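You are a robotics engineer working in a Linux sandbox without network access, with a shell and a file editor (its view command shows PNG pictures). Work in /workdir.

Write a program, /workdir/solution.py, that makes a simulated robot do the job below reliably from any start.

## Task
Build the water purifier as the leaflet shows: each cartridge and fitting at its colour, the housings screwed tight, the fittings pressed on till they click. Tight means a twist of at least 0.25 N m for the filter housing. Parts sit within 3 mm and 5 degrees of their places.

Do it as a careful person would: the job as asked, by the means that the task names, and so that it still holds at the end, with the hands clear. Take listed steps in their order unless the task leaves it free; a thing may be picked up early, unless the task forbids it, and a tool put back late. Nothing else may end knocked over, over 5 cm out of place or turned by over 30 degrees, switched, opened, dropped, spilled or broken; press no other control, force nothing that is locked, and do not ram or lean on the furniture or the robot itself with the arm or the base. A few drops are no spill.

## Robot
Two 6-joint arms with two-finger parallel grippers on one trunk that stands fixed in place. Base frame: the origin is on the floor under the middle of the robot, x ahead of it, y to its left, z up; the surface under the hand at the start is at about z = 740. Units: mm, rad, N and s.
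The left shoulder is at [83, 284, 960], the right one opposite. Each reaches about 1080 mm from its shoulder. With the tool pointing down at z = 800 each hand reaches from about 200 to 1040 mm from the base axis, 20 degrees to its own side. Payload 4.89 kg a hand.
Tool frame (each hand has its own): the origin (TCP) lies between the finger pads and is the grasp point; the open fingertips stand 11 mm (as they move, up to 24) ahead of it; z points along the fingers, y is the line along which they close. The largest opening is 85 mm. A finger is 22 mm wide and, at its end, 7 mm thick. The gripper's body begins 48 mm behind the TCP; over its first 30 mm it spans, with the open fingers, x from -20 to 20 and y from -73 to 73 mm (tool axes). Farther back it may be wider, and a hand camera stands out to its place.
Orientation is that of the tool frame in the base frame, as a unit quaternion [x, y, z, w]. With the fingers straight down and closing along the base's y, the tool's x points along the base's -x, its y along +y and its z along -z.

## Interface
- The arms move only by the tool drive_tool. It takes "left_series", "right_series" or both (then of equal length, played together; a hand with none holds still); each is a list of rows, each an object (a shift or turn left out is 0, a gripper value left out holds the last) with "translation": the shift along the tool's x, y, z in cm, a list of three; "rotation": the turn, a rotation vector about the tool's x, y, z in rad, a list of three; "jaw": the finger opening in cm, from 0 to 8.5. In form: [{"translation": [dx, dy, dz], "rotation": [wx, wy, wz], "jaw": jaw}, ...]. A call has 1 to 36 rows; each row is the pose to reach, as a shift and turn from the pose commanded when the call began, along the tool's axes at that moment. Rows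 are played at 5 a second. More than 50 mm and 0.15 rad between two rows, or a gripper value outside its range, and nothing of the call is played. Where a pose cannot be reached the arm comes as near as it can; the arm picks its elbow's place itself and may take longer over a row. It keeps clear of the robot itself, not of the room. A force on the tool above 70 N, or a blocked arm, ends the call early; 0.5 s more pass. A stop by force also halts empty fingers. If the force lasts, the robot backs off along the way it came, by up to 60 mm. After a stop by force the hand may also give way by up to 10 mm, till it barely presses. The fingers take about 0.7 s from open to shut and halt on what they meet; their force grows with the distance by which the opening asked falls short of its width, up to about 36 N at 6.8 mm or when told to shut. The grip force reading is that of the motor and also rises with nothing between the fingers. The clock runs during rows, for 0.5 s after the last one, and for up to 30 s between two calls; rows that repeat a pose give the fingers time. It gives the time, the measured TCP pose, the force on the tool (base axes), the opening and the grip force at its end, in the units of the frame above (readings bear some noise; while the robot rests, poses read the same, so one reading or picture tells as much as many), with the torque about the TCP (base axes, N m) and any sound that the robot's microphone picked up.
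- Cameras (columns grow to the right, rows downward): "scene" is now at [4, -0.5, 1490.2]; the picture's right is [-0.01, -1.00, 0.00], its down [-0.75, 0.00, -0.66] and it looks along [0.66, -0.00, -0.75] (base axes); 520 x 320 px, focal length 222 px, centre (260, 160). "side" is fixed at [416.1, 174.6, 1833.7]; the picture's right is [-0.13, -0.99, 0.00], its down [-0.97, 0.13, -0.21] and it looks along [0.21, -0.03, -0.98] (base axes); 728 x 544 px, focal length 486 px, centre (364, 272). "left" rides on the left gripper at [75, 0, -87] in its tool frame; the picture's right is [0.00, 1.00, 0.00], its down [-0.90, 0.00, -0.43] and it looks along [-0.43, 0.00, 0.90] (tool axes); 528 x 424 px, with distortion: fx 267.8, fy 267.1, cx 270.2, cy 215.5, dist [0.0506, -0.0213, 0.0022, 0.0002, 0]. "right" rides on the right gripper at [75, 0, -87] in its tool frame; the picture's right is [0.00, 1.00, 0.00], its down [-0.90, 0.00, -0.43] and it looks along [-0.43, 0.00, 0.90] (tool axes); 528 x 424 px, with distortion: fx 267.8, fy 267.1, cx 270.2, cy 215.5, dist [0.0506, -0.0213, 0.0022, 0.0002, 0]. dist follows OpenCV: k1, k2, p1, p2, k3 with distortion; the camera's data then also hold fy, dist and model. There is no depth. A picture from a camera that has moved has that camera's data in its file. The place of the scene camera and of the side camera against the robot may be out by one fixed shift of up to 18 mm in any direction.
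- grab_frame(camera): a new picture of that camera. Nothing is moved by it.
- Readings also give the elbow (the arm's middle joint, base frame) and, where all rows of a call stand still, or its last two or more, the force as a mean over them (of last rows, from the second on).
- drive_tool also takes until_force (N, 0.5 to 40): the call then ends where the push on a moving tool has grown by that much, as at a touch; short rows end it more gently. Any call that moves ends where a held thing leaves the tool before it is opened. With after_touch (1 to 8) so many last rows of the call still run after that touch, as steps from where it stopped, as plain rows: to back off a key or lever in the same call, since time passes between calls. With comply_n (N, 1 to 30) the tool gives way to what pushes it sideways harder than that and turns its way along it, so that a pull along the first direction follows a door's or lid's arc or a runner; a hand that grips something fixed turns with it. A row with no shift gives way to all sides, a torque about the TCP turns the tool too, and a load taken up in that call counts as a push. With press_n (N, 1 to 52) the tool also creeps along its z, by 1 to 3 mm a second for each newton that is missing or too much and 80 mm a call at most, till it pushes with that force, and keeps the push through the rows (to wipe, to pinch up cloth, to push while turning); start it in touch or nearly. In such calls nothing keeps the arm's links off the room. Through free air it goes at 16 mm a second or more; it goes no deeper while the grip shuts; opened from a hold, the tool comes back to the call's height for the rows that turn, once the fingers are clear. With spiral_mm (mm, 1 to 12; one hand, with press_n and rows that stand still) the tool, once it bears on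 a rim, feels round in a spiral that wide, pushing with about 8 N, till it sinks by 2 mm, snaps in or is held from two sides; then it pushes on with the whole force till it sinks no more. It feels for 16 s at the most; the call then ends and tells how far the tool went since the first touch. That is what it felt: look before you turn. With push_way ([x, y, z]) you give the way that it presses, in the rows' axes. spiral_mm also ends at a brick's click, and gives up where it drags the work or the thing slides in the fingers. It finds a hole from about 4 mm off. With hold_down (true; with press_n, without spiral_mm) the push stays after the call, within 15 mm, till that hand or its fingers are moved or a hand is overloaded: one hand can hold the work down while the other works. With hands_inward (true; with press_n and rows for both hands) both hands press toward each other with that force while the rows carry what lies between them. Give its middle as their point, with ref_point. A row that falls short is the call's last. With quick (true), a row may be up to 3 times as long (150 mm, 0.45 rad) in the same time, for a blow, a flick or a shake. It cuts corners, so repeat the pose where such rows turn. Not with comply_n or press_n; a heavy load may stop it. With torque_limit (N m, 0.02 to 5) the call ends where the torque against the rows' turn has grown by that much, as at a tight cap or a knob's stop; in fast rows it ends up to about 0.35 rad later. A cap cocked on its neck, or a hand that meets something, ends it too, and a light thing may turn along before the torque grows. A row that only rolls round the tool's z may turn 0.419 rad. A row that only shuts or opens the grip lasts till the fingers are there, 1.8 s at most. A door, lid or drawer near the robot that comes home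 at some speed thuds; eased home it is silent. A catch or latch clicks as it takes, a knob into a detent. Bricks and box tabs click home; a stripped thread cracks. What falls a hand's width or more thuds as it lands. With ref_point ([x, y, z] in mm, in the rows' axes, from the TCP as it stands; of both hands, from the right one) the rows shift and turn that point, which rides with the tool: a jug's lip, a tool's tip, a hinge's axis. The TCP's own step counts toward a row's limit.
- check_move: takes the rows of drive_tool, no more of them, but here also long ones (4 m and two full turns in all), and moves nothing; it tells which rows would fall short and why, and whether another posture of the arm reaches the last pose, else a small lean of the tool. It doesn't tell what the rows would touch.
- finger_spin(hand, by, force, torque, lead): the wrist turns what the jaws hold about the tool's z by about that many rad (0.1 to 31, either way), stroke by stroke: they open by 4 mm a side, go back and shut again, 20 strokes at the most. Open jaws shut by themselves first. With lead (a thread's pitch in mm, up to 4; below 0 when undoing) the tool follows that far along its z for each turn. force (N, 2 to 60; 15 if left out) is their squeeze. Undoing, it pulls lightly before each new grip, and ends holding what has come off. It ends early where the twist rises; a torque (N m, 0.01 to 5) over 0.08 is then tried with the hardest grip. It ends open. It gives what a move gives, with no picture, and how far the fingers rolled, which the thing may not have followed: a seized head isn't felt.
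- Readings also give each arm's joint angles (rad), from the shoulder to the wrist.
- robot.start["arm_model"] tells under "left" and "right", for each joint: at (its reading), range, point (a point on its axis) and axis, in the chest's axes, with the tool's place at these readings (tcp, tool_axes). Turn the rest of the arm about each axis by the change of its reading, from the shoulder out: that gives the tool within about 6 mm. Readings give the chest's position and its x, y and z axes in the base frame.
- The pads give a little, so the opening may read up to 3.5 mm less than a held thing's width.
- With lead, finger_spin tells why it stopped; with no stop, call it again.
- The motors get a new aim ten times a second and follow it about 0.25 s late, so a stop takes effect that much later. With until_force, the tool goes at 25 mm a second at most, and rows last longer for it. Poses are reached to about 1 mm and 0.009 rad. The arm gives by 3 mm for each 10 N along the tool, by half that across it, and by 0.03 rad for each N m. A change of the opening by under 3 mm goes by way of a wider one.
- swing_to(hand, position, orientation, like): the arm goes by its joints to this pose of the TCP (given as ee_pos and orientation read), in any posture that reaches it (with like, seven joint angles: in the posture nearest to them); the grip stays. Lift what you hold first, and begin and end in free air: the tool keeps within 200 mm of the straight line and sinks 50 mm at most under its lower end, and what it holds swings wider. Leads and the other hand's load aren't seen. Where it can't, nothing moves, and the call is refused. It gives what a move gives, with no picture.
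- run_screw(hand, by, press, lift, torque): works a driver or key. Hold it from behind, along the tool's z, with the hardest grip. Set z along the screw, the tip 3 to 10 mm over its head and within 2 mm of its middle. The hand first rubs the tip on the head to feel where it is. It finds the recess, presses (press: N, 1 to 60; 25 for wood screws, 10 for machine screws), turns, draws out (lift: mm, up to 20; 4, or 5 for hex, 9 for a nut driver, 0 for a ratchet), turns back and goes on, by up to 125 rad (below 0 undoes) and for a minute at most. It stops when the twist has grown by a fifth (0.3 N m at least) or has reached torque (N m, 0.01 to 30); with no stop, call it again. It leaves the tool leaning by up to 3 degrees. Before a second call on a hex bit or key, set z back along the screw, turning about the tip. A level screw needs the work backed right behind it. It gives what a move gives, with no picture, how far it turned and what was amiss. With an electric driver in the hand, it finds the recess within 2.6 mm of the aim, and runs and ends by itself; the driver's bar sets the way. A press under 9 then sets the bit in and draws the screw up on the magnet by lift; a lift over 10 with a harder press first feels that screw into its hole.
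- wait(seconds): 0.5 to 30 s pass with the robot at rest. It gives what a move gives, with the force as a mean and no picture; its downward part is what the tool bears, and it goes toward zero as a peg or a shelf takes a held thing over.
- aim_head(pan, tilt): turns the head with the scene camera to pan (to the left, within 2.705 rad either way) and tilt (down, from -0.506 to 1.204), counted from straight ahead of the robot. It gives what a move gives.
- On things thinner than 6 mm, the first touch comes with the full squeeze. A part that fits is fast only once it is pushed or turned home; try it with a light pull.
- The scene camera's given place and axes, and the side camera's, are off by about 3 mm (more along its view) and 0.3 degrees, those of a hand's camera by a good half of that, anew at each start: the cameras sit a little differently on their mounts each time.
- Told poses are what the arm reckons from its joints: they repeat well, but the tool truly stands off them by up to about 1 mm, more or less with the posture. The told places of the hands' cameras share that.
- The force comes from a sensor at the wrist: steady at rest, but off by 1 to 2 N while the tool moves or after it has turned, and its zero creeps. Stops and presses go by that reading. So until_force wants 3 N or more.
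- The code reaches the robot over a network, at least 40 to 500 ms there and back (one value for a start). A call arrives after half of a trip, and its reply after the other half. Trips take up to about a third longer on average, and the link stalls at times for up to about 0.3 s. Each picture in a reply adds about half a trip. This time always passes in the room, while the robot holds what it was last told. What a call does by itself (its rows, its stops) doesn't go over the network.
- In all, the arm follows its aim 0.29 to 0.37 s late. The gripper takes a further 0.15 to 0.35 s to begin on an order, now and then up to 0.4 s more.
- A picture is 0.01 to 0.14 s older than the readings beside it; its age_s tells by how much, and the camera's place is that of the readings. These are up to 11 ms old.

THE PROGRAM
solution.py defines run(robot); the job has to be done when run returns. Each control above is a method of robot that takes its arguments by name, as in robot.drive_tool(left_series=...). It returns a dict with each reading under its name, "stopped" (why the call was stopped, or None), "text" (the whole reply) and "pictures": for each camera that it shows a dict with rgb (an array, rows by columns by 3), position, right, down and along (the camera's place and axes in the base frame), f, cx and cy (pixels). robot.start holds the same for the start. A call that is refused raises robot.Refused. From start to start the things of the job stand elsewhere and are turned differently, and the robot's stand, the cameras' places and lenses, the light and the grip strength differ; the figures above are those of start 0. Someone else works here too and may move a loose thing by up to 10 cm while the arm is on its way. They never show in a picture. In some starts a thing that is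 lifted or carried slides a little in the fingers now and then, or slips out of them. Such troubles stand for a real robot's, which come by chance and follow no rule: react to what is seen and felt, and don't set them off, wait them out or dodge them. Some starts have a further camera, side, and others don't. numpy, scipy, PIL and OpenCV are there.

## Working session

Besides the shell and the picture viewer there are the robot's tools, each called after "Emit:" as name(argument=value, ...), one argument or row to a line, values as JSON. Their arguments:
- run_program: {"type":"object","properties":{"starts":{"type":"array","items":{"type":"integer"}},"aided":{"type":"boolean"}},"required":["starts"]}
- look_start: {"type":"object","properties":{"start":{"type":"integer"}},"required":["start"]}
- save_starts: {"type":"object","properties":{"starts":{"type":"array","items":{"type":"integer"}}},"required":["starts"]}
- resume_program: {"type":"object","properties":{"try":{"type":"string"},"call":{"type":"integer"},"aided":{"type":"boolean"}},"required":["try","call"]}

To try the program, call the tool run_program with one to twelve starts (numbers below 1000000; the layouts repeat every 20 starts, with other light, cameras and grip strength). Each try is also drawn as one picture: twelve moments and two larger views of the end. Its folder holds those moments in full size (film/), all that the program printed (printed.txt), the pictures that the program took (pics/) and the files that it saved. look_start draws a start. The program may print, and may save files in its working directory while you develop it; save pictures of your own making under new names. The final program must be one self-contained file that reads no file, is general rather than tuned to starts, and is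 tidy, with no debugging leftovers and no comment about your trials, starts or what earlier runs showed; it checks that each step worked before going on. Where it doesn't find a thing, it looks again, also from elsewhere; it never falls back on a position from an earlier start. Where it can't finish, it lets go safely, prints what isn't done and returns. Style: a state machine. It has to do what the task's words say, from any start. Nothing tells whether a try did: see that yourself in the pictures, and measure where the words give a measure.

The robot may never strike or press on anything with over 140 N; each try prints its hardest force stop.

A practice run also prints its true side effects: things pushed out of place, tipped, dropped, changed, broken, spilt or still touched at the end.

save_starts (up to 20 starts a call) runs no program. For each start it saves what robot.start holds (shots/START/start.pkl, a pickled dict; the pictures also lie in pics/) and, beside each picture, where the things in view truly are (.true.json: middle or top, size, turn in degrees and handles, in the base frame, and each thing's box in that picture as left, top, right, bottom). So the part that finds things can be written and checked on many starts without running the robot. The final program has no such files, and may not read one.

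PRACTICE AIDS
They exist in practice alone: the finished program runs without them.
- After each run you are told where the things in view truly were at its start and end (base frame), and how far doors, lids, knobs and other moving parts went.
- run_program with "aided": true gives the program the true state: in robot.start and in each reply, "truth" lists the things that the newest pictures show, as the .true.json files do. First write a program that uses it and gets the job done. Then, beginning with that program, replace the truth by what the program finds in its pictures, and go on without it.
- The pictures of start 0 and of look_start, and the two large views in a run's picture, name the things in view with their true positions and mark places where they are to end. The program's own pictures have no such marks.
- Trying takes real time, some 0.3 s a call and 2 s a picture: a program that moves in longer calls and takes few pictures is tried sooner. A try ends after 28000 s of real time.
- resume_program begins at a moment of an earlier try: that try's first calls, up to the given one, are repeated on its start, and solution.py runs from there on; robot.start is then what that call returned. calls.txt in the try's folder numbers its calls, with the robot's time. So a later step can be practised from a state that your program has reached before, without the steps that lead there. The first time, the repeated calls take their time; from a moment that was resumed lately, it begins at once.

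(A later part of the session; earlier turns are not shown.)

Emit:
run_program(
  starts=[340,341,342,343,344,345,346,347,348,349,353,359],
  aided=false,
)

```text
start 340: the program ran to its end; ended at 1130 s after 449 calls; force stops 0; side effects: none; picture: runs/051_start340/film.png
truly, at the start (base frame, mm): purifier base middle [670.0, 44.0, 768.0], turned -96.0 degrees; sealing ring middle [583.0, 430.0, 754.0], turned -90.0 degrees; sediment cartridge middle [678.0, -341.0, 789.0], turned -142.0 degrees; top bung middle [492.0, 265.0, 750.0], turned -3.0 degrees; sealing ring middle [583.0, 340.0, 754.0], turned -90.0 degrees; carbon cartridge middle [702.0, -194.0, 789.0], turned -66.0 degrees; top bung middle [528.0, 37.0, 750.0], turned -106.0 degrees; sealing ring middle [583.0, 250.0, 754.0], turned -90.0 degrees; membrane cartridge middle [810.0, -284.0, 789.0], turned 77.0 degrees; top bung middle [821.0, 55.0, 750.0], turned 159.0 degrees; filter housing middle [746.0, 429.0, 801.0], turned 162.0 degrees; filter housing middle [894.0, 392.0, 797.0], turned -177.0 degrees; filter housing middle [763.0, 315.0, 801.0], turned 135.0 degrees; inlet elbow middle [568.0, -206.0, 760.0], turned -131.0 degrees; pressure gauge middle [940.0, -232.0, 754.0], turned 48.0 degrees; tap knob middle [552.0, -56.0, 753.0], turned 41.0 degrees
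truly, at the end (base frame, mm): purifier base middle [668.0, 44.0, 768.0], turned -96.0 degrees; sealing ring middle [697.0, 41.0, 773.0], turned -127.0 degrees; sediment cartridge middle [707.0, 124.0, 829.0], turned -102.0 degrees; top bung middle [697.0, 41.0, 874.0], turned -25.0 degrees; sealing ring middle [706.0, 124.0, 773.0], turned -111.0 degrees; carbon cartridge middle [698.0, 41.0, 829.0], turned -42.0 degrees; top bung middle [707.0, 124.0, 874.0], turned -112.0 degrees; sealing ring middle [689.0, -43.0, 773.0], turned -112.0 degrees; membrane cartridge middle [688.0, -43.0, 829.0], turned 100.0 degrees; top bung middle [688.0, -43.0, 874.0], turned 152.0 degrees; filter housing middle [697.0, 40.0, 832.0], turned 134.0 degrees; filter housing middle [706.0, 124.0, 832.0], turned 154.0 degrees; filter housing middle [688.0, -43.0, 832.0], turned 85.0 degrees; inlet elbow middle [568.0, -206.0, 760.0], turned -131.0 degrees; pressure gauge middle [979.0, -65.0, 757.0], turned -113.0 degrees; tap knob middle [624.0, 14.0, 786.0], turned -10.0 degrees
done: sealing ring
done: sealing ring
done: sealing ring
done: sediment cartridge
done: carbon cartridge
done: membrane cartridge
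done: top bung
done: top bung
done: top bung
the housing bears 0.56 N m
done: filter housing
the housing bears 0.79 N m
done: filter housing
lift: stopped in row 4 (left hand): the held thing left the tool; the commanded pose is now the measured one
the housing bears 0.72 N m
done: filter housing
done: tap knob
carry: stopped in row 8 (right hand): the held thing left the tool; the commanded pose is now the measured one
not done: pressure gauge
not done: spout
not done: inlet elbow

start 341: the program ran to its end; ended at 815 s after 397 calls; force stops 0; side effects: none; picture: runs/051_start341/film.png
truly, at the start (base frame, mm): purifier base middle [633.0, 41.0, 768.0], turned -100.0 degrees; sealing ring middle [533.0, 430.0, 754.0], turned -90.0 degrees; sediment cartridge middle [708.0, -460.0, 785.0], turned 165.0 degrees; top bung middle [737.0, 211.0, 754.0], turned 31.0 degrees; sealing ring middle [533.0, 340.0, 754.0], turned -90.0 degrees; carbon cartridge middle [692.0, -182.0, 789.0], turned 29.0 degrees; top bung middle [483.0, 154.0, 750.0], turned -90.0 degrees; sealing ring middle [533.0, 250.0, 754.0], turned -90.0 degrees; membrane cartridge middle [766.0, -262.0, 789.0], turned -56.0 degrees; top bung middle [632.0, 569.0, 750.0], turned 48.0 degrees; filter housing middle [867.0, 474.0, 797.0], turned -161.0 degrees; filter housing middle [696.0, 393.0, 801.0], turned 38.0 degrees; filter housing middle [752.0, 287.0, 801.0], turned 33.0 degrees; inlet elbow middle [470.0, -258.0, 756.0], turned 154.0 degrees; pressure gauge middle [590.0, -227.0, 758.0], turned -118.0 degrees; tap knob middle [487.0, -53.0, 753.0], turned -145.0 degrees
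truly, at the end (base frame, mm): purifier base middle [632.0, 42.0, 768.0], turned -100.0 degrees; sealing ring middle [662.0, 37.0, 773.0], turned -130.0 degrees; sediment cartridge middle [677.0, 120.0, 829.0], turned -145.0 degrees; top bung middle [648.0, -46.0, 874.0], turned 6.0 degrees; sealing ring middle [676.0, 119.0, 773.0], turned -114.0 degrees; carbon cartridge middle [662.0, 37.0, 829.0], turned 48.0 degrees; top bung middle [677.0, 120.0, 874.0], turned -100.0 degrees; sealing ring middle [647.0, -46.0, 773.0], turned -115.0 degrees; membrane cartridge middle [647.0, -46.0, 829.0], turned -36.0 degrees; top bung middle [662.0, 37.0, 874.0], turned -7.0 degrees; filter housing middle [647.0, -46.0, 832.0], turned 167.0 degrees; filter housing middle [676.0, 119.0, 832.0], turned 4.0 degrees; filter housing middle [662.0, 37.0, 832.0], turned 17.0 degrees; inlet elbow middle [611.0, 152.0, 789.0], turned -101.0 degrees; pressure gauge middle [599.0, 83.0, 787.0], turned -98.0 degrees; tap knob middle [587.0, 16.0, 786.0], turned 126.0 degrees
done: sealing ring
done: sealing ring
done: sealing ring
done: sediment cartridge
done: carbon cartridge
done: membrane cartridge
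done: top bung
done: top bung
done: top bung
the housing bears 0.92 N m
done: filter housing
the housing bears 0.53 N m
done: filter housing
the housing bears 0.48 N m
done: filter housing
done: tap knob
done: pressure gauge
done: spout
done: inlet elbow

start 342: the program ran to its end; ended at 911 s after 378 calls; force stops 0; side effects: none; picture: runs/051_start342/film.png
truly, at the start (base frame, mm): purifier base middle [763.0, -160.0, 768.0], turned -90.0 degrees; sealing ring middle [633.0, 230.0, 754.0], turned -90.0 degrees; sediment cartridge middle [818.0, -533.0, 789.0], turned 89.0 degrees; top bung middle [587.0, 316.0, 750.0], turned 65.0 degrees; sealing ring middle [633.0, 140.0, 754.0], turned -90.0 degrees; carbon cartridge middle [766.0, -372.0, 789.0], turned -164.0 degrees; top bung middle [899.0, -22.0, 750.0], turned 171.0 degrees; sealing ring middle [633.0, 50.0, 754.0], turned -90.0 degrees; membrane cartridge middle [1008.0, -433.0, 785.0], turned 122.0 degrees; top bung middle [666.0, -217.0, 750.0], turned 124.0 degrees; filter housing middle [775.0, 312.0, 797.0], turned 28.0 degrees; filter housing middle [809.0, 151.0, 801.0], turned 16.0 degrees; filter housing middle [795.0, 41.0, 801.0], turned -53.0 degrees; inlet elbow middle [645.0, -420.0, 760.0], turned 149.0 degrees; pressure gauge middle [582.0, -135.0, 754.0], turned -59.0 degrees; tap knob middle [562.0, -360.0, 753.0], turned 51.0 degrees
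truly, at the end (base frame, mm): purifier base middle [762.0, -160.0, 768.0], turned -90.0 degrees; sealing ring middle [793.0, -244.0, 773.0], turned -120.0 degrees; sediment cartridge middle [793.0, -76.0, 829.0], turned 119.0 degrees; top bung middle [793.0, -159.0, 874.0], turned 35.0 degrees; sealing ring middle [793.0, -77.0, 773.0], turned -105.0 degrees; carbon cartridge middle [793.0, -160.0, 829.0], turned -149.0 degrees; top bung middle [793.0, -244.0, 874.0], turned 156.0 degrees; sealing ring middle [792.0, -161.0, 773.0], turned -106.0 degrees; membrane cartridge middle [793.0, -244.0, 829.0], turned 137.0 degrees; top bung middle [793.0, -76.0, 874.0], turned 139.0 degrees; filter housing middle [792.0, -244.0, 832.0], turned -25.0 degrees; filter housing middle [792.0, -160.0, 832.0], turned 9.0 degrees; filter housing middle [792.0, -76.0, 832.0], turned -60.0 degrees; inlet elbow middle [723.0, -56.0, 789.0], turned -91.0 degrees; pressure gauge middle [722.0, -126.0, 787.0], turned -91.0 degrees; tap knob middle [722.0, -194.0, 786.0], turned -54.0 degrees
done: sealing ring
done: sealing ring
done: sealing ring
done: sediment cartridge
done: carbon cartridge
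done: membrane cartridge
done: top bung
done: top bung
done: top bung
the housing bears 0.57 N m
done: filter housing
the housing bears 0.47 N m
done: filter housing
the housing bears 0.57 N m
done: filter housing
done: tap knob
done: pressure gauge
done: spout
done: inlet elbow

start 343: the program ran to its end; ended at 820 s after 380 calls; force stops 0; side effects: none; picture: runs/051_start343/film.png
truly, at the start (base frame, mm): purifier base middle [738.0, -106.0, 768.0], turned -87.0 degrees; sealing ring middle [586.0, 277.0, 754.0], turned -89.0 degrees; sediment cartridge middle [909.0, -483.0, 785.0], turned 38.0 degrees; top bung middle [486.0, 57.0, 750.0], turned -30.0 degrees; sealing ring middle [588.0, 187.0, 754.0], turned -89.0 degrees; carbon cartridge middle [786.0, -349.0, 789.0], turned -127.0 degrees; top bung middle [676.0, 303.0, 754.0], turned -167.0 degrees; sealing ring middle [589.0, 97.0, 754.0], turned -89.0 degrees; membrane cartridge middle [755.0, -487.0, 789.0], turned 32.0 degrees; top bung middle [511.0, 229.0, 750.0], turned 27.0 degrees; filter housing middle [794.0, 300.0, 801.0], turned 40.0 degrees; filter housing middle [670.0, 147.0, 801.0], turned 115.0 degrees; filter housing middle [785.0, 84.0, 801.0], turned -22.0 degrees; inlet elbow middle [531.0, -453.0, 760.0], turned 48.0 degrees; pressure gauge middle [606.0, -21.0, 754.0], turned -179.0 degrees; tap knob middle [594.0, -209.0, 753.0], turned 86.0 degrees
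truly, at the end (base frame, mm): purifier base middle [737.0, -106.0, 768.0], turned -88.0 degrees; sealing ring middle [771.0, -190.0, 773.0], turned -128.0 degrees; sediment cartridge middle [764.0, -21.0, 829.0], turned 74.0 degrees; top bung middle [764.0, -21.0, 874.0], turned -23.0 degrees; sealing ring middle [764.0, -21.0, 773.0], turned -101.0 degrees; carbon cartridge middle [768.0, -105.0, 829.0], turned -110.0 degrees; top bung middle [768.0, -105.0, 874.0], turned 165.0 degrees; sealing ring middle [767.0, -105.0, 773.0], turned -103.0 degrees; membrane cartridge middle [771.0, -189.0, 829.0], turned 49.0 degrees; top bung middle [771.0, -189.0, 874.0], turned -15.0 degrees; filter housing middle [771.0, -189.0, 832.0], turned -10.0 degrees; filter housing middle [764.0, -21.0, 832.0], turned 112.0 degrees; filter housing middle [767.0, -105.0, 832.0], turned -29.0 degrees; inlet elbow middle [693.0, -4.0, 789.0], turned -88.0 degrees; pressure gauge middle [696.0, -74.0, 787.0], turned -87.0 degrees; tap knob middle [699.0, -142.0, 786.0], turned 73.0 degrees
done: sealing ring
done: sealing ring
done: sealing ring
done: sediment cartridge
done: carbon cartridge
done: membrane cartridge
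done: top bung
done: top bung
done: top bung
the housing bears 0.55 N m
done: filter housing
the housing bears 0.78 N m
done: filter housing
the housing bears 0.59 N m
done: filter housing
done: tap knob
done: pressure gauge
done: spout
done: inlet elbow

start 344: the program ran to its end; ended at 946 s after 394 calls; force stops 0; side effects: none; picture: runs/051_start344/film.png
truly, at the start (base frame, mm): purifier base middle [540.0, 65.0, 768.0], turned -20.0 degrees; sealing ring middle [433.0, 430.0, 754.0], turned -90.0 degrees; sediment cartridge middle [535.0, -327.0, 789.0], turned -115.0 degrees; top bung middle [347.0, 178.0, 750.0], turned -44.0 degrees; sealing ring middle [433.0, 340.0, 754.0], turned -90.0 degrees; carbon cartridge middle [561.0, -139.0, 789.0], turned -56.0 degrees; top bung middle [524.0, 522.0, 750.0], turned 155.0 degrees; sealing ring middle [433.0, 250.0, 754.0], turned -90.0 degrees; membrane cartridge middle [795.0, -264.0, 785.0], turned -42.0 degrees; top bung middle [560.0, 462.0, 754.0], turned 141.0 degrees; filter housing middle [754.0, 405.0, 797.0], turned -177.0 degrees; filter housing middle [530.0, 387.0, 801.0], turned -10.0 degrees; filter housing middle [524.0, 297.0, 801.0], turned -163.0 degrees; inlet elbow middle [401.0, -267.0, 760.0], turned 108.0 degrees; pressure gauge middle [396.0, -453.0, 754.0], turned -55.0 degrees; tap knob middle [363.0, 126.0, 753.0], turned 8.0 degrees
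truly, at the end (base frame, mm): purifier base middle [540.0, 66.0, 768.0], turned -20.0 degrees; sealing ring middle [629.0, 65.0, 773.0], turned -140.0 degrees; sediment cartridge middle [470.0, 123.0, 829.0], turned -75.0 degrees; top bung middle [470.0, 123.0, 874.0], turned -50.0 degrees; sealing ring middle [549.0, 94.0, 773.0], turned -110.0 degrees; carbon cartridge middle [550.0, 93.0, 829.0], turned -30.0 degrees; top bung middle [550.0, 93.0, 874.0], turned 89.0 degrees; sealing ring middle [470.0, 122.0, 773.0], turned -95.0 degrees; membrane cartridge middle [629.0, 65.0, 829.0], turned -16.0 degrees; top bung middle [630.0, 65.0, 874.0], turned 107.0 degrees; filter housing middle [629.0, 65.0, 832.0], turned 140.0 degrees; filter housing middle [550.0, 94.0, 832.0], turned -52.0 degrees; filter housing middle [471.0, 122.0, 832.0], turned 170.0 degrees; inlet elbow middle [428.0, 64.0, 789.0], turned -21.0 degrees; pressure gauge middle [494.0, 40.0, 787.0], turned -19.0 degrees; tap knob middle [558.0, 16.0, 786.0], turned 3.0 degrees
done: sealing ring
done: sealing ring
done: sealing ring
done: sediment cartridge
done: carbon cartridge
done: membrane cartridge
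done: top bung
done: top bung
done: top bung
the housing bears 0.63 N m
done: filter housing
the housing bears 0.47 N m
done: filter housing
the housing bears 0.68 N m
done: filter housing
done: tap knob
done: pressure gauge
done: spout
done: inlet elbow

start 345: the program ran to its end; ended at 890 s after 405 calls; force stops 0; side effects: none; picture: runs/051_start345/film.png
truly, at the start (base frame, mm): purifier base middle [566.0, -45.0, 768.0], turned 0.0 degrees; sealing ring middle [483.0, 380.0, 754.0], turned -90.0 degrees; sediment cartridge middle [536.0, -408.0, 789.0], turned -101.0 degrees; top bung middle [401.0, 239.0, 750.0], turned -29.0 degrees; sealing ring middle [483.0, 290.0, 754.0], turned -90.0 degrees; carbon cartridge middle [568.0, -231.0, 789.0], turned -108.0 degrees; top bung middle [398.0, 313.0, 750.0], turned -145.0 degrees; sealing ring middle [483.0, 200.0, 754.0], turned -90.0 degrees; membrane cartridge middle [644.0, -277.0, 789.0], turned 51.0 degrees; top bung middle [569.0, 88.0, 750.0], turned 107.0 degrees; filter housing middle [791.0, 371.0, 797.0], turned -148.0 degrees; filter housing middle [662.0, 318.0, 801.0], turned 144.0 degrees; filter housing middle [659.0, 193.0, 801.0], turned -34.0 degrees; inlet elbow middle [677.0, -211.0, 760.0], turned 47.0 degrees; pressure gauge middle [759.0, -413.0, 755.0], turned -85.0 degrees; tap knob middle [421.0, -328.0, 757.0], turned -57.0 degrees
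truly, at the end (base frame, mm): purifier base middle [561.0, -43.0, 768.0], turned 1.0 degrees; sealing ring middle [645.0, -11.0, 773.0], turned -136.0 degrees; sediment cartridge middle [476.0, -15.0, 829.0], turned -56.0 degrees; top bung middle [645.0, -11.0, 874.0], turned -59.0 degrees; sealing ring middle [476.0, -15.0, 773.0], turned -115.0 degrees; carbon cartridge middle [560.0, -12.0, 829.0], turned -92.0 degrees; top bung middle [561.0, -12.0, 874.0], turned -174.0 degrees; sealing ring middle [560.0, -12.0, 773.0], turned -105.0 degrees; membrane cartridge middle [645.0, -10.0, 829.0], turned 68.0 degrees; top bung middle [477.0, -15.0, 874.0], turned 109.0 degrees; filter housing middle [644.0, -11.0, 832.0], turned 176.0 degrees; filter housing middle [560.0, -13.0, 832.0], turned 93.0 degrees; filter housing middle [476.0, -15.0, 832.0], turned -41.0 degrees; inlet elbow middle [457.0, -85.0, 789.0], turned 1.0 degrees; pressure gauge middle [528.0, -83.0, 787.0], turned 2.0 degrees; tap knob middle [596.0, -82.0, 786.0], turned -70.0 degrees
done: sealing ring
done: sealing ring
done: sealing ring
done: sediment cartridge
done: carbon cartridge
done: membrane cartridge
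done: top bung
done: top bung
done: top bung
the housing bears 0.58 N m
done: filter housing
the housing bears 0.52 N m
done: filter housing
the housing bears 0.69 N m
done: filter housing
done: tap knob
done: pressure gauge
done: spout
done: inlet elbow

start 346: the program ran to its end; ended at 1015 s after 425 calls; force stops 0; side effects: none; picture: runs/051_start346/film.png
truly, at the start (base frame, mm): purifier base middle [716.0, -128.0, 768.0], turned -2.0 degrees; sealing ring middle [618.0, 253.0, 754.0], turned -92.0 degrees; sediment cartridge middle [772.0, -644.0, 785.0], turned -120.0 degrees; top bung middle [670.0, 186.0, 754.0], turned 174.0 degrees; sealing ring middle [614.0, 163.0, 754.0], turned -92.0 degrees; carbon cartridge middle [807.0, -328.0, 789.0], turned -170.0 degrees; top bung middle [822.0, 96.0, 754.0], turned 105.0 degrees; sealing ring middle [610.0, 73.0, 754.0], turned -92.0 degrees; membrane cartridge middle [926.0, -399.0, 785.0], turned 31.0 degrees; top bung middle [736.0, 289.0, 754.0], turned 174.0 degrees; filter housing middle [745.0, 377.0, 797.0], turned -148.0 degrees; filter housing middle [749.0, 166.0, 801.0], turned 128.0 degrees; filter housing middle [1019.0, 173.0, 797.0], turned -95.0 degrees; inlet elbow middle [683.0, -611.0, 756.0], turned 155.0 degrees; pressure gauge middle [562.0, -493.0, 754.0], turned 41.0 degrees; tap knob middle [548.0, -437.0, 753.0], turned 30.0 degrees
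truly, at the end (base frame, mm): purifier base middle [714.0, -129.0, 768.0], turned -3.0 degrees; sealing ring middle [716.0, -98.0, 773.0], turned -127.0 degrees; sediment cartridge middle [632.0, -94.0, 829.0], turned -78.0 degrees; top bung middle [632.0, -94.0, 874.0], turned 157.0 degrees; sealing ring middle [632.0, -95.0, 773.0], turned -110.0 degrees; carbon cartridge middle [717.0, -99.0, 829.0], turned -166.0 degrees; top bung middle [717.0, -99.0, 874.0], turned 86.0 degrees; sealing ring middle [799.0, -103.0, 773.0], turned -111.0 degrees; membrane cartridge middle [800.0, -104.0, 829.0], turned 57.0 degrees; top bung middle [800.0, -103.0, 874.0], turned 141.0 degrees; filter housing middle [716.0, -99.0, 832.0], turned 173.0 degrees; filter housing middle [632.0, -94.0, 832.0], turned 133.0 degrees; filter housing middle [800.0, -103.0, 832.0], turned -119.0 degrees; inlet elbow middle [607.0, -163.0, 789.0], turned -3.0 degrees; pressure gauge middle [678.0, -167.0, 787.0], turned -3.0 degrees; tap knob middle [746.0, -170.0, 786.0], turned 133.0 degrees
done: sealing ring
done: sealing ring
done: sealing ring
done: sediment cartridge
carry: stopped in row 1 (right hand): the held thing left the tool; the commanded pose is now the measured one
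done: carbon cartridge
done: membrane cartridge
done: top bung
done: top bung
done: top bung
insert: the filter housing did not go home
the housing bears 0.53 N m
done: filter housing
the housing bears 0.73 N m
done: filter housing
the housing bears 0.53 N m
done: filter housing
done: tap knob
done: pressure gauge
done: spout
done: inlet elbow

start 347: the program ran to its end; ended at 902 s after 396 calls; force stops 0; side effects: none; picture: runs/051_start347/film.png
truly, at the start (base frame, mm): purifier base middle [588.0, -110.0, 768.0], turned 116.0 degrees; sealing ring middle [483.0, 280.0, 754.0], turned -90.0 degrees; sediment cartridge middle [650.0, -465.0, 789.0], turned -178.0 degrees; top bung middle [506.0, 375.0, 750.0], turned 60.0 degrees; sealing ring middle [483.0, 190.0, 754.0], turned -90.0 degrees; carbon cartridge middle [677.0, -368.0, 789.0], turned 92.0 degrees; top bung middle [399.0, 188.0, 752.0], turned -86.0 degrees; sealing ring middle [483.0, 100.0, 754.0], turned -90.0 degrees; membrane cartridge middle [709.0, -439.0, 789.0], turned -65.0 degrees; top bung middle [548.0, 65.0, 754.0], turned 38.0 degrees; filter housing middle [664.0, 230.0, 801.0], turned 88.0 degrees; filter housing middle [855.0, 137.0, 797.0], turned -33.0 degrees; filter housing middle [675.0, 86.0, 801.0], turned -176.0 degrees; inlet elbow middle [528.0, -583.0, 756.0], turned -137.0 degrees; pressure gauge middle [435.0, -433.0, 758.0], turned -114.0 degrees; tap knob middle [672.0, -606.0, 753.0], turned -101.0 degrees
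truly, at the end (base frame, mm): purifier base middle [579.0, -105.0, 768.0], turned 114.0 degrees; sealing ring middle [551.0, -118.0, 773.0], turned -126.0 degrees; sediment cartridge middle [585.0, -195.0, 829.0], turned -154.0 degrees; top bung middle [585.0, -195.0, 874.0], turned 8.0 degrees; sealing ring middle [586.0, -194.0, 773.0], turned -125.0 degrees; carbon cartridge middle [552.0, -117.0, 829.0], turned 116.0 degrees; top bung middle [518.0, -42.0, 874.0], turned -178.0 degrees; sealing ring middle [518.0, -41.0, 773.0], turned -99.0 degrees; membrane cartridge middle [518.0, -41.0, 829.0], turned -26.0 degrees; top bung middle [552.0, -117.0, 874.0], turned 16.0 degrees; filter housing middle [585.0, -194.0, 832.0], turned 44.0 degrees; filter housing middle [517.0, -41.0, 832.0], turned -78.0 degrees; filter housing middle [551.0, -118.0, 832.0], turned 156.0 degrees; inlet elbow middle [658.0, -185.0, 789.0], turned 113.0 degrees; pressure gauge middle [629.0, -120.0, 787.0], turned 116.0 degrees; tap knob middle [602.0, -58.0, 786.0], turned 61.0 degrees
done: sealing ring
done: sealing ring
done: sealing ring
done: sediment cartridge
done: carbon cartridge
done: membrane cartridge
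done: top bung
done: top bung
done: top bung
the housing bears 0.55 N m
done: filter housing
the housing bears 0.48 N m
done: filter housing
the housing bears 0.75 N m
done: filter housing
done: tap knob
done: pressure gauge
done: spout
done: inlet elbow

start 348: the program ran to its end; ended at 893 s after 406 calls; force stops 0; side effects: none; picture: runs/051_start348/film.png
truly, at the start (base frame, mm): purifier base middle [736.0, -175.0, 768.0], turned -17.0 degrees; sealing ring middle [633.0, 230.0, 754.0], turned -90.0 degrees; sediment cartridge middle [903.0, -664.0, 785.0], turned 89.0 degrees; top bung middle [549.0, 74.0, 750.0], turned 130.0 degrees; sealing ring middle [633.0, 140.0, 754.0], turned -90.0 degrees; carbon cartridge middle [755.0, -438.0, 789.0], turned 27.0 degrees; top bung middle [641.0, 338.0, 750.0], turned -121.0 degrees; sealing ring middle [633.0, 50.0, 754.0], turned -90.0 degrees; membrane cartridge middle [984.0, -475.0, 785.0], turned 153.0 degrees; top bung middle [740.0, 326.0, 750.0], turned -133.0 degrees; filter housing middle [1004.0, 211.0, 797.0], turned 148.0 degrees; filter housing middle [806.0, 183.0, 801.0], turned 86.0 degrees; filter housing middle [774.0, 41.0, 801.0], turned -76.0 degrees; inlet elbow middle [552.0, -246.0, 756.0], turned -55.0 degrees; pressure gauge middle [776.0, -339.0, 758.0], turned -132.0 degrees; tap knob middle [696.0, -580.0, 757.0], turned -120.0 degrees
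truly, at the end (base frame, mm): purifier base middle [735.0, -176.0, 768.0], turned -18.0 degrees; sealing ring middle [824.0, -173.0, 773.0], turned -124.0 degrees; sediment cartridge middle [664.0, -121.0, 829.0], turned 131.0 degrees; top bung middle [665.0, -121.0, 874.0], turned 112.0 degrees; sealing ring middle [665.0, -121.0, 773.0], turned -108.0 degrees; carbon cartridge middle [745.0, -147.0, 829.0], turned 53.0 degrees; top bung middle [745.0, -148.0, 874.0], turned -156.0 degrees; sealing ring middle [744.0, -147.0, 773.0], turned -109.0 degrees; membrane cartridge middle [825.0, -173.0, 829.0], turned 165.0 degrees; top bung middle [825.0, -173.0, 874.0], turned -178.0 degrees; filter housing middle [824.0, -173.0, 832.0], turned 120.0 degrees; filter housing middle [744.0, -147.0, 832.0], turned 60.0 degrees; filter housing middle [664.0, -121.0, 832.0], turned -87.0 degrees; inlet elbow middle [623.0, -181.0, 789.0], turned -19.0 degrees; pressure gauge middle [690.0, -203.0, 787.0], turned -17.0 degrees; tap knob middle [755.0, -224.0, 786.0], turned -154.0 degrees
done: sealing ring
done: sealing ring
done: sealing ring
done: sediment cartridge
done: carbon cartridge
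done: membrane cartridge
done: top bung
done: top bung
done: top bung
the housing bears 0.55 N m
done: filter housing
the housing bears 0.72 N m
done: filter housing
the housing bears 0.94 N m
done: filter housing
done: tap knob
done: pressure gauge
done: spout
done: inlet elbow

start 349: the program ran to its end; ended at 823 s after 377 calls; force stops 0; side effects: none; picture: runs/051_start349/film.png
truly, at the start (base frame, mm): purifier base middle [629.0, -3.0, 768.0], turned 175.0 degrees; sealing ring middle [563.0, 357.0, 754.0], turned -87.0 degrees; sediment cartridge middle [934.0, -499.0, 785.0], turned -89.0 degrees; top bung middle [866.0, 354.0, 750.0], turned -111.0 degrees; sealing ring middle [568.0, 267.0, 754.0], turned -87.0 degrees; carbon cartridge middle [760.0, -223.0, 789.0], turned 172.0 degrees; top bung middle [671.0, 519.0, 750.0], turned -107.0 degrees; sealing ring middle [572.0, 177.0, 754.0], turned -87.0 degrees; membrane cartridge middle [737.0, -383.0, 789.0], turned -4.0 degrees; top bung middle [674.0, 145.0, 754.0], turned 139.0 degrees; filter housing middle [713.0, 378.0, 801.0], turned 144.0 degrees; filter housing middle [720.0, 276.0, 801.0], turned 145.0 degrees; filter housing middle [791.0, 178.0, 801.0], turned 28.0 degrees; inlet elbow middle [587.0, -211.0, 760.0], turned -63.0 degrees; pressure gauge middle [508.0, -395.0, 754.0], turned 104.0 degrees; tap knob middle [607.0, -110.0, 753.0], turned 91.0 degrees
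truly, at the end (base frame, mm): purifier base middle [629.0, -3.0, 768.0], turned 175.0 degrees; sealing ring middle [626.0, -33.0, 773.0], turned -122.0 degrees; sediment cartridge middle [710.0, -39.0, 829.0], turned -49.0 degrees; top bung middle [626.0, -33.0, 874.0], turned -146.0 degrees; sealing ring middle [710.0, -40.0, 773.0], turned -107.0 degrees; carbon cartridge middle [626.0, -33.0, 829.0], turned -163.0 degrees; top bung middle [711.0, -40.0, 874.0], turned -157.0 degrees; sealing ring middle [542.0, -25.0, 773.0], turned -107.0 degrees; membrane cartridge middle [542.0, -24.0, 829.0], turned 35.0 degrees; top bung middle [542.0, -25.0, 874.0], turned 119.0 degrees; filter housing middle [542.0, -25.0, 832.0], turned 102.0 degrees; filter housing middle [710.0, -40.0, 832.0], turned 120.0 degrees; filter housing middle [626.0, -33.0, 832.0], turned -1.0 degrees; inlet elbow middle [737.0, 28.0, 789.0], turned 173.0 degrees; pressure gauge middle [666.0, 34.0, 787.0], turned 176.0 degrees; tap knob middle [598.0, 40.0, 786.0], turned -18.0 degrees
done: sealing ring
done: sealing ring
done: sealing ring
done: sediment cartridge
done: carbon cartridge
done: membrane cartridge
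done: top bung
done: top bung
done: top bung
the housing bears 0.52 N m
done: filter housing
the housing bears 0.59 N m
done: filter housing
the housing bears 0.52 N m
done: filter housing
done: tap knob
done: pressure gauge
done: spout
done: inlet elbow

start 353: the program ran to its end; ended at 878 s after 383 calls; force stops 0; side effects: none; picture: runs/051_start353/film.png
truly, at the start (base frame, mm): purifier base middle [563.0, -173.0, 768.0], turned -175.0 degrees; sealing ring middle [416.0, 264.0, 754.0], turned -89.0 degrees; sediment cartridge middle [577.0, -601.0, 785.0], turned 4.0 degrees; top bung middle [595.0, 392.0, 750.0], turned 166.0 degrees; sealing ring middle [418.0, 174.0, 754.0], turned -89.0 degrees; carbon cartridge middle [586.0, -314.0, 789.0], turned 162.0 degrees; top bung middle [665.0, 245.0, 754.0], turned 69.0 degrees; sealing ring middle [420.0, 84.0, 754.0], turned -89.0 degrees; membrane cartridge middle [588.0, -501.0, 789.0], turned -108.0 degrees; top bung middle [446.0, -44.0, 750.0], turned -20.0 degrees; filter housing middle [577.0, 267.0, 801.0], turned -112.0 degrees; filter housing middle [643.0, 116.0, 801.0], turned -169.0 degrees; filter housing middle [554.0, 83.0, 801.0], turned 105.0 degrees; inlet elbow middle [701.0, -397.0, 756.0], turned 88.0 degrees; pressure gauge middle [493.0, -604.0, 754.0], turned -90.0 degrees; tap knob middle [366.0, -311.0, 757.0], turned 76.0 degrees
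truly, at the end (base frame, mm): purifier base middle [562.0, -173.0, 768.0], turned -176.0 degrees; sealing ring middle [481.0, -210.0, 773.0], turned -129.0 degrees; sediment cartridge middle [649.0, -196.0, 829.0], turned 37.0 degrees; top bung middle [565.0, -203.0, 874.0], turned 111.0 degrees; sealing ring middle [648.0, -196.0, 773.0], turned -114.0 degrees; carbon cartridge middle [565.0, -203.0, 829.0], turned 166.0 degrees; top bung middle [481.0, -209.0, 874.0], turned 28.0 degrees; sealing ring middle [564.0, -203.0, 773.0], turned -99.0 degrees; membrane cartridge middle [481.0, -210.0, 829.0], turned -74.0 degrees; top bung middle [650.0, -196.0, 874.0], turned -45.0 degrees; filter housing middle [481.0, -210.0, 832.0], turned -144.0 degrees; filter housing middle [564.0, -203.0, 832.0], turned 160.0 degrees; filter housing middle [648.0, -196.0, 832.0], turned 73.0 degrees; inlet elbow middle [663.0, -125.0, 789.0], turned -175.0 degrees; pressure gauge middle [593.0, -131.0, 787.0], turned -174.0 degrees; tap knob middle [525.0, -136.0, 786.0], turned 66.0 degrees
done: sealing ring
done: sealing ring
done: sealing ring
done: sediment cartridge
done: carbon cartridge
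done: membrane cartridge
done: top bung
done: top bung
done: top bung
the housing bears 0.67 N m
done: filter housing
the housing bears 0.46 N m
done: filter housing
the housing bears 0.51 N m
done: filter housing
done: tap knob
done: pressure gauge
done: spout
done: inlet elbow

start 359: the program ran to its end; ended at 987 s after 440 calls; force stops 0; side effects: none; picture: runs/051_start359/film.png
truly, at the start (base frame, mm): purifier base middle [837.0, -67.0, 768.0], turned -88.0 degrees; sealing ring middle [633.0, 330.0, 754.0], turned -90.0 degrees; sediment cartridge middle [941.0, -537.0, 785.0], turned -120.0 degrees; top bung middle [585.0, 17.0, 750.0], turned -72.0 degrees; sealing ring middle [633.0, 240.0, 754.0], turned -90.0 degrees; carbon cartridge middle [845.0, -302.0, 789.0], turned -4.0 degrees; top bung middle [959.0, 200.0, 750.0], turned -9.0 degrees; sealing ring middle [633.0, 150.0, 754.0], turned -90.0 degrees; membrane cartridge middle [810.0, -363.0, 789.0], turned 93.0 degrees; top bung middle [617.0, -90.0, 750.0], turned -44.0 degrees; filter housing middle [945.0, 282.0, 797.0], turned 58.0 degrees; filter housing middle [749.0, 186.0, 801.0], turned -156.0 degrees; filter housing middle [833.0, 150.0, 801.0], turned -90.0 degrees; inlet elbow middle [719.0, -565.0, 756.0], turned 152.0 degrees; pressure gauge middle [845.0, -446.0, 758.0], turned -22.0 degrees; tap knob middle [777.0, -582.0, 753.0], turned 166.0 degrees
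truly, at the end (base frame, mm): purifier base middle [835.0, -67.0, 768.0], turned -89.0 degrees; sealing ring middle [867.0, -150.0, 773.0], turned -130.0 degrees; sediment cartridge middle [864.0, 18.0, 829.0], turned -89.0 degrees; top bung middle [866.0, -66.0, 874.0], turned -85.0 degrees; sealing ring middle [863.0, 18.0, 773.0], turned -104.0 degrees; carbon cartridge middle [866.0, -65.0, 829.0], turned 7.0 degrees; top bung middle [867.0, -150.0, 874.0], turned -38.0 degrees; sealing ring middle [865.0, -66.0, 773.0], turned -105.0 degrees; membrane cartridge middle [867.0, -150.0, 829.0], turned 109.0 degrees; top bung middle [864.0, 18.0, 874.0], turned -42.0 degrees; filter housing middle [865.0, -66.0, 832.0], turned 21.0 degrees; filter housing middle [863.0, 18.0, 832.0], turned -180.0 degrees; filter housing middle [867.0, -150.0, 832.0], turned -96.0 degrees; inlet elbow middle [793.0, 37.0, 789.0], turned -91.0 degrees; pressure gauge middle [794.0, -34.0, 787.0], turned -88.0 degrees; tap knob middle [796.0, -102.0, 786.0], turned -162.0 degrees
done: sealing ring
done: sealing ring
done: sealing ring
done: sediment cartridge
insert: the carbon cartridge did not go home
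done: carbon cartridge
done: membrane cartridge
done: top bung
done: top bung
done: top bung
the housing bears 0.83 N m
done: filter housing
the housing bears 0.50 N m
done: filter housing
the housing bears 0.60 N m
done: filter housing
done: tap knob
done: pressure gauge
done: spout
done: inlet elbow
```

```bash
cd /workdir && ls runs/051_start340 && ls runs/051_start340/pics | grep png | tail -70 | tr '\n' ' ' && tail -110 runs/051_start340/calls.txt | cut -c1-150 && cat dev/raw.py dev/frompics.py
```

```text
calls.txt
film
film.png
pics
printed.txt
solution.py
305_left.png 313_left.png 315_left.png 318_left.png 320_left.png 326_left.png 328_left.png 332_left.png 335_left.png 367_left.png 370_left.png 372_left.png 378_left.png 380_left.png 386_left.png 390_right.png 394_right.png 396_right.png 403_right.png 405_right.png 408_left.png 409_right.png 411_left.png 412_right.png 414_left.png 416_right.png 418_left.png 419_right.png 422_left.png 424_left.png 427_left.png 428_right.png 431_left.png 432_right.png 434_left.png 435_right.png 437_left.png 438_right.png 441_left.png 443_left.png 447_left.png 448_right.png 450_left.png 451_right.png 453_left.png 454_right.png 456_left.png 457_right.png 460_left.png 462_left.png 465_left.png 466_right.png 469_left.png 470_right.png 472_left.png 473_right.png 475_left.png 476_right.png 479_left.png 481_left.png 484_left.png 485_right.png 487_left.png 488_right.png 491_left.png 492_right.png 494_left.png 495_right.png 498_left.png 500_left.png 340 821.5 s grab_frame
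341 827.6 s drive_tool
342 829.2 s drive_tool
343 833.9 s drive_tool
344 834.2 s grab_frame
345 840.5 s drive_tool
346 842.9 s drive_tool
347 843.3 s grab_frame
348 845.6 s drive_tool
349 845.9 s grab_frame
350 850.9 s drive_tool
351 853.1 s drive_tool
352 855.0 s drive_tool
353 857.5 s drive_tool
354 859.3 s wait
355 864.4 s drive_tool
356 864.7 s grab_frame
357 866.9 s drive_tool
358 867.3 s grab_frame
359 873.4 s drive_tool
360 876.8 s drive_tool
361 877.2 s grab_frame
362 877.8 s grab_frame
363 880.8 s drive_tool
364 881.2 s grab_frame
365 881.8 s grab_frame
366 884.6 s drive_tool
367 885.0 s grab_frame
368 885.5 s grab_frame
369 888.4 s drive_tool
370 888.9 s grab_frame
371 889.5 s grab_frame
372 907.3 s drive_tool
373 909.9 s drive_tool
374 910.4 s grab_frame
375 912.7 s drive_tool
376 913.1 s grab_frame
377 925.6 s drive_tool
378 928.9 s drive_tool
379 929.3 s grab_frame
380 929.8 s grab_frame
381 932.7 s drive_tool
382 933.0 s grab_frame
383 933.7 s grab_frame
384 936.5 s drive_tool
385 936.9 s grab_frame
386 937.4 s grab_frame
387 940.3 s drive_tool
388 940.6 s grab_frame
389 941.2 s grab_frame
390 958.9 s drive_tool
391 961.8 s drive_tool
392 962.2 s grab_frame
393 964.5 s drive_tool
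394 964.9 s grab_frame
395 979.2 s drive_tool
396 982.5 s drive_tool
397 982.8 s grab_frame
398 983.4 s grab_frame
399 986.3 s drive_tool
400 986.7 s grab_frame
401 987.3 s grab_frame
402 990.1 s drive_tool
403 990.5 s grab_frame
404 991.1 s grab_frame
405 994.0 s drive_tool
406 994.4 s grab_frame
407 995.0 s grab_frame
408 1009.3 s drive_tool
409 1012.4 s drive_tool
410 1012.8 s grab_frame
411 1015.0 s drive_tool
412 1015.3 s grab_frame
413 1028.2 s drive_tool
414 1031.6 s drive_tool
415 1031.9 s grab_frame
416 1032.5 s grab_frame
417 1035.3 s drive_tool
418 1035.7 s grab_frame
419 1036.3 s grab_frame
420 1039.2 s drive_tool
421 1039.5 s grab_frame
422 1040.1 s grab_frame
423 1042.9 s drive_tool
424 1043.3 s grab_frame
425 1043.9 s grab_frame
426 1059.3 s drive_tool
427 1061.7 s drive_tool
428 1062.0 s grab_frame
429 1064.4 s drive_tool
430 1064.8 s grab_frame
431 1078.8 s drive_tool
432 1082.3 s drive_tool
433 1082.7 s grab_frame
434 1083.3 s grab_frame
435 1086.2 s drive_tool
436 1086.5 s grab_frame
437 1087.1 s grab_frame
438 1089.9 s drive_tool
439 1090.3 s grab_frame
440 1091.0 s grab_frame
441 1093.9 s drive_tool
442 1094.2 s grab_frame
443 1094.9 s grab_frame
444 1110.4 s drive_tool
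445 1113.0 s drive_tool
446 1113.4 s grab_frame
447 1115.8 s drive_tool
448 1116.1 s grab_frame
449 1130.3 s drive_tool
import cv2, numpy as np, sys, glob
run=glob.glob('/workdir/runs/'+sys.argv[2])[0]; ims=[]
for n in sys.argv[3:]:
    f=glob.glob(f'{run}/pics/{int(n):03d}_*.png')[0]
    im=cv2.rotate(cv2.imread(f),cv2.ROTATE_180); cv2.putText(im,n,(5,20),0,0.6,(255,255,255),2); ims.append(im)
ims+=[ims[0]*0]*(-len(ims)%3)
cv2.imwrite(f'/workdir/pics/{sys.argv[1]}.png',np.vstack([np.hstack(ims[i:i+3]) for i in range(0,len(ims),3)]))
import sys; sys.path.insert(0,'/workdir/dev')
from lib import *
import json
class FakeRobot:
    class Refused(Exception): pass
    def __init__(s,st): s.start=pickle.load(open(f'/workdir/shots/{st}/start.pkl','rb'))
def load(run,name):
    p=json.load(open(f'/workdir/runs/{run}/pics/{name}.json')); p['rgb']=cv2.imread(f'/workdir/runs/{run}/pics/{name}.png')[:,:,::-1]
    C=np.eye(4); C[:3,:3]=Rotation.from_matrix(np.array([p['right'],p['down'],p['along']]).T).as_matrix(); C[:3,3]=p['position']
    return p,C
def names(run): return sorted(os.path.basename(f)[:-4] for f in glob.glob(f'/workdir/runs/{run}/pics/*.png'))
class Replay:
    def __init__(s,run):
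        s.run=run; s.j=j=Job(FakeRobot(int(run.split('start')[1]))); s.hands={h.name:h for h in j.hands}
        N=[n for n in names(run) if n.endswith(('left','right'))]
        first=[n for n in N if not n.startswith('000')][:8]; s.told={}
        views={h:[] for h in j.hands}
        for n in first:
            h=s.hands[n.split('_')[1]]; p,C=load(run,n); h.picture=p
            s.told[h.name]=inverse(h.tool)@load(run,'000_'+h.name)[1]
            views[h].append(View(p,C@inverse(s.told[h.name]),85,h.mount))
        j.tour=lambda:views
        print(j.survey())
    def view(s,n,opening):
        h=s.hands[n.split('_')[1]]; p,C=load(s.run,n); v=View(p,C@inverse(s.told[h.name]),opening,h.mount); v.balance(h.white); return v
    def put(s,name,T,opening=85):
        h=s.hands[name]; h.reply=dict(h.reply); h.reply.update({name+'_ee_pos':T[:3,3],name+'_orientation':Rotation.from_matrix(T[:3,:3]).as_quat(),name+'_width':opening})
    def build(s,upto):
        j=s.j; S=j.scene
        for st in j.steps[:upto]:
            t=S.loose(st.kind)[0]; st.turned=19; t.pose=S.base.pose@st.seat; t.mounted=True; st.thing=t; st.done=True
```

View /workdir/runs/051_start340/film.png

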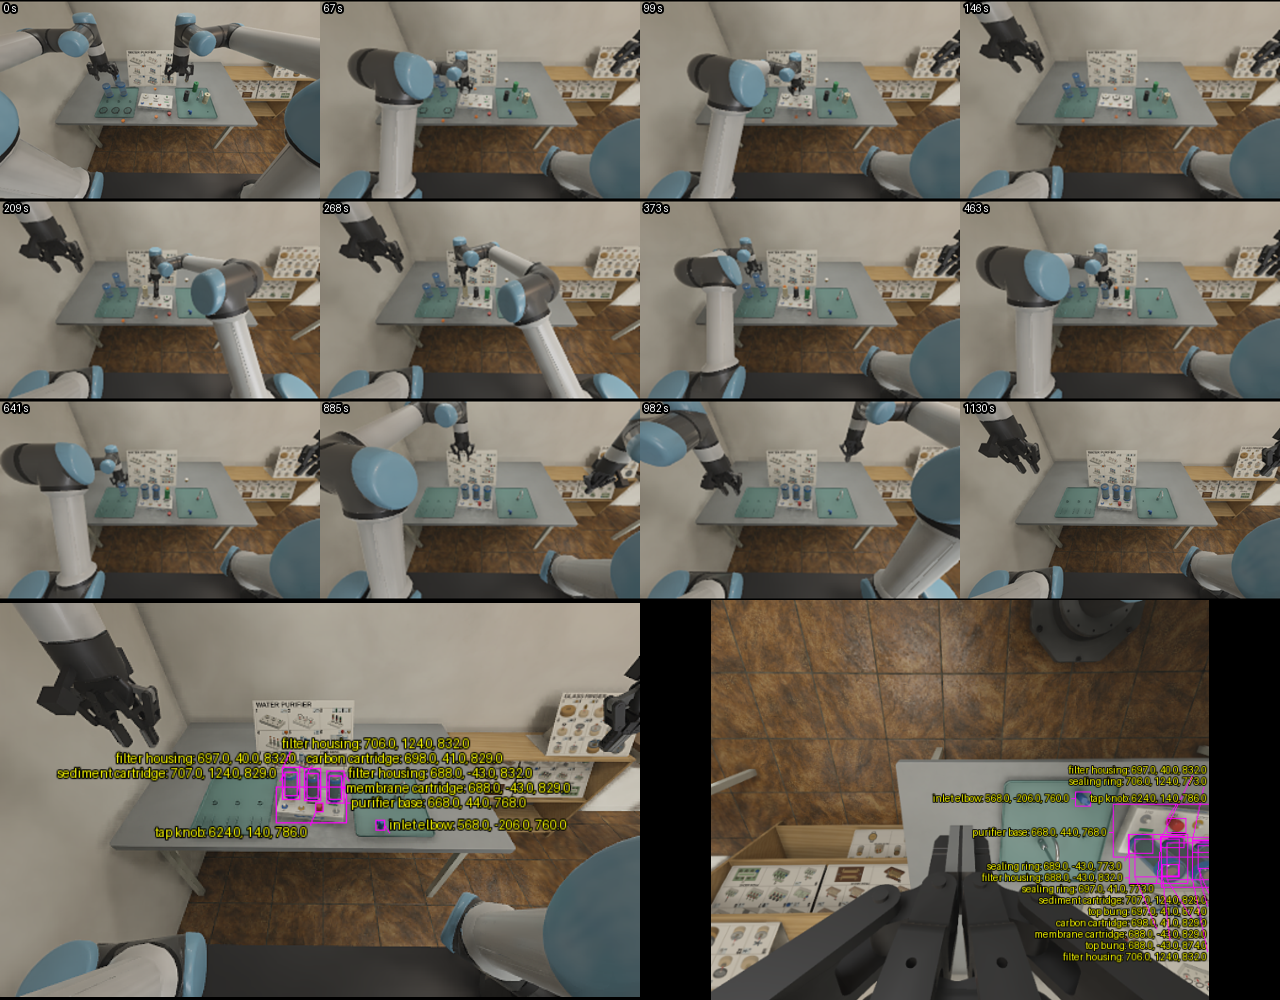

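```bash
cd /workdir && python dev/raw.py g1 051_start340 394 403 405 411 412 414 416 418 419 && cat src/35_find.py | sed -n 1,400p | grep -n "def \|class "
```

```text
9:class Search:
12:    def __init__(self, views, low, high, cell, known=()):
21:    def leave_out(self, thing):
26:    def level(self, colour, z):
39:    def scores(self, kind, pose):
50:    def guesses(self, kind, rest, count, allowed=True):
68:class Reading:
75:def has_heading(kind, pose):
79:def variants(kind, pose):
88:def postures(kind, pose):
95:def nearest_views(kind, pose, views):
100:def measure(kind, pose, views, others):
106:def measure_aslant(kind, pose, views, others):
112:def level_ways(kind, pose):
116:def all_ways(kind, pose):
120:def refit(body, pose, views, likely, unlikely, others=()):
130:def with_heading(kind, pose, views):
144:class Assembly:
148:    def __init__(self, pose, things):
151:    def edges(self, eye):
159:def sits_at(kind, pose, seat, slack=1):
165:def shows_through(bung, view):
170:class Scene:
173:    def __init__(self):
178:    def all(self, kind):
181:    def loose(self, kind):
184:    def besides(self, *things):
188:    def masking(self):
192:    def margin(self, points):
197:    def from_wall(self, points):
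201:    def on_tray(self, points, inside):
205:    def on_deck(self, points):
208:    def floor(self, points):
211:    def settled(self, kind, pose):
216:    def furniture(self, kind, search, others):
223:    def furnish(self, views):
236:    def stock(self, views):
245:    def guesses(self, kind, search, rests, allowed, raised=0.0):
251:    def readings(self, kind, views, guesses, good):
264:    def table_readings(self, kind, search, good):
278:    def deck_readings(self, kind, views):
287:    def seat_readings(self, kind, views, seat):
291:    def enlist(self, kind, views, readings):
300:    def seek(self, kind, views, around, reach, seat=None):
308:    def confirm(self, thing, views):
323:    def in_sight(self, thing, view):
328:    def review(self, view, target):
339:    def base(self):
343:    def spout_peg(self):
347:    def built(self):
350:    def move_base(self, pose):
355:    def confirm_base(self, views):
363:    def seek_base(self, views):
370:    def confirm_seat(self, thing, seat, views):
```

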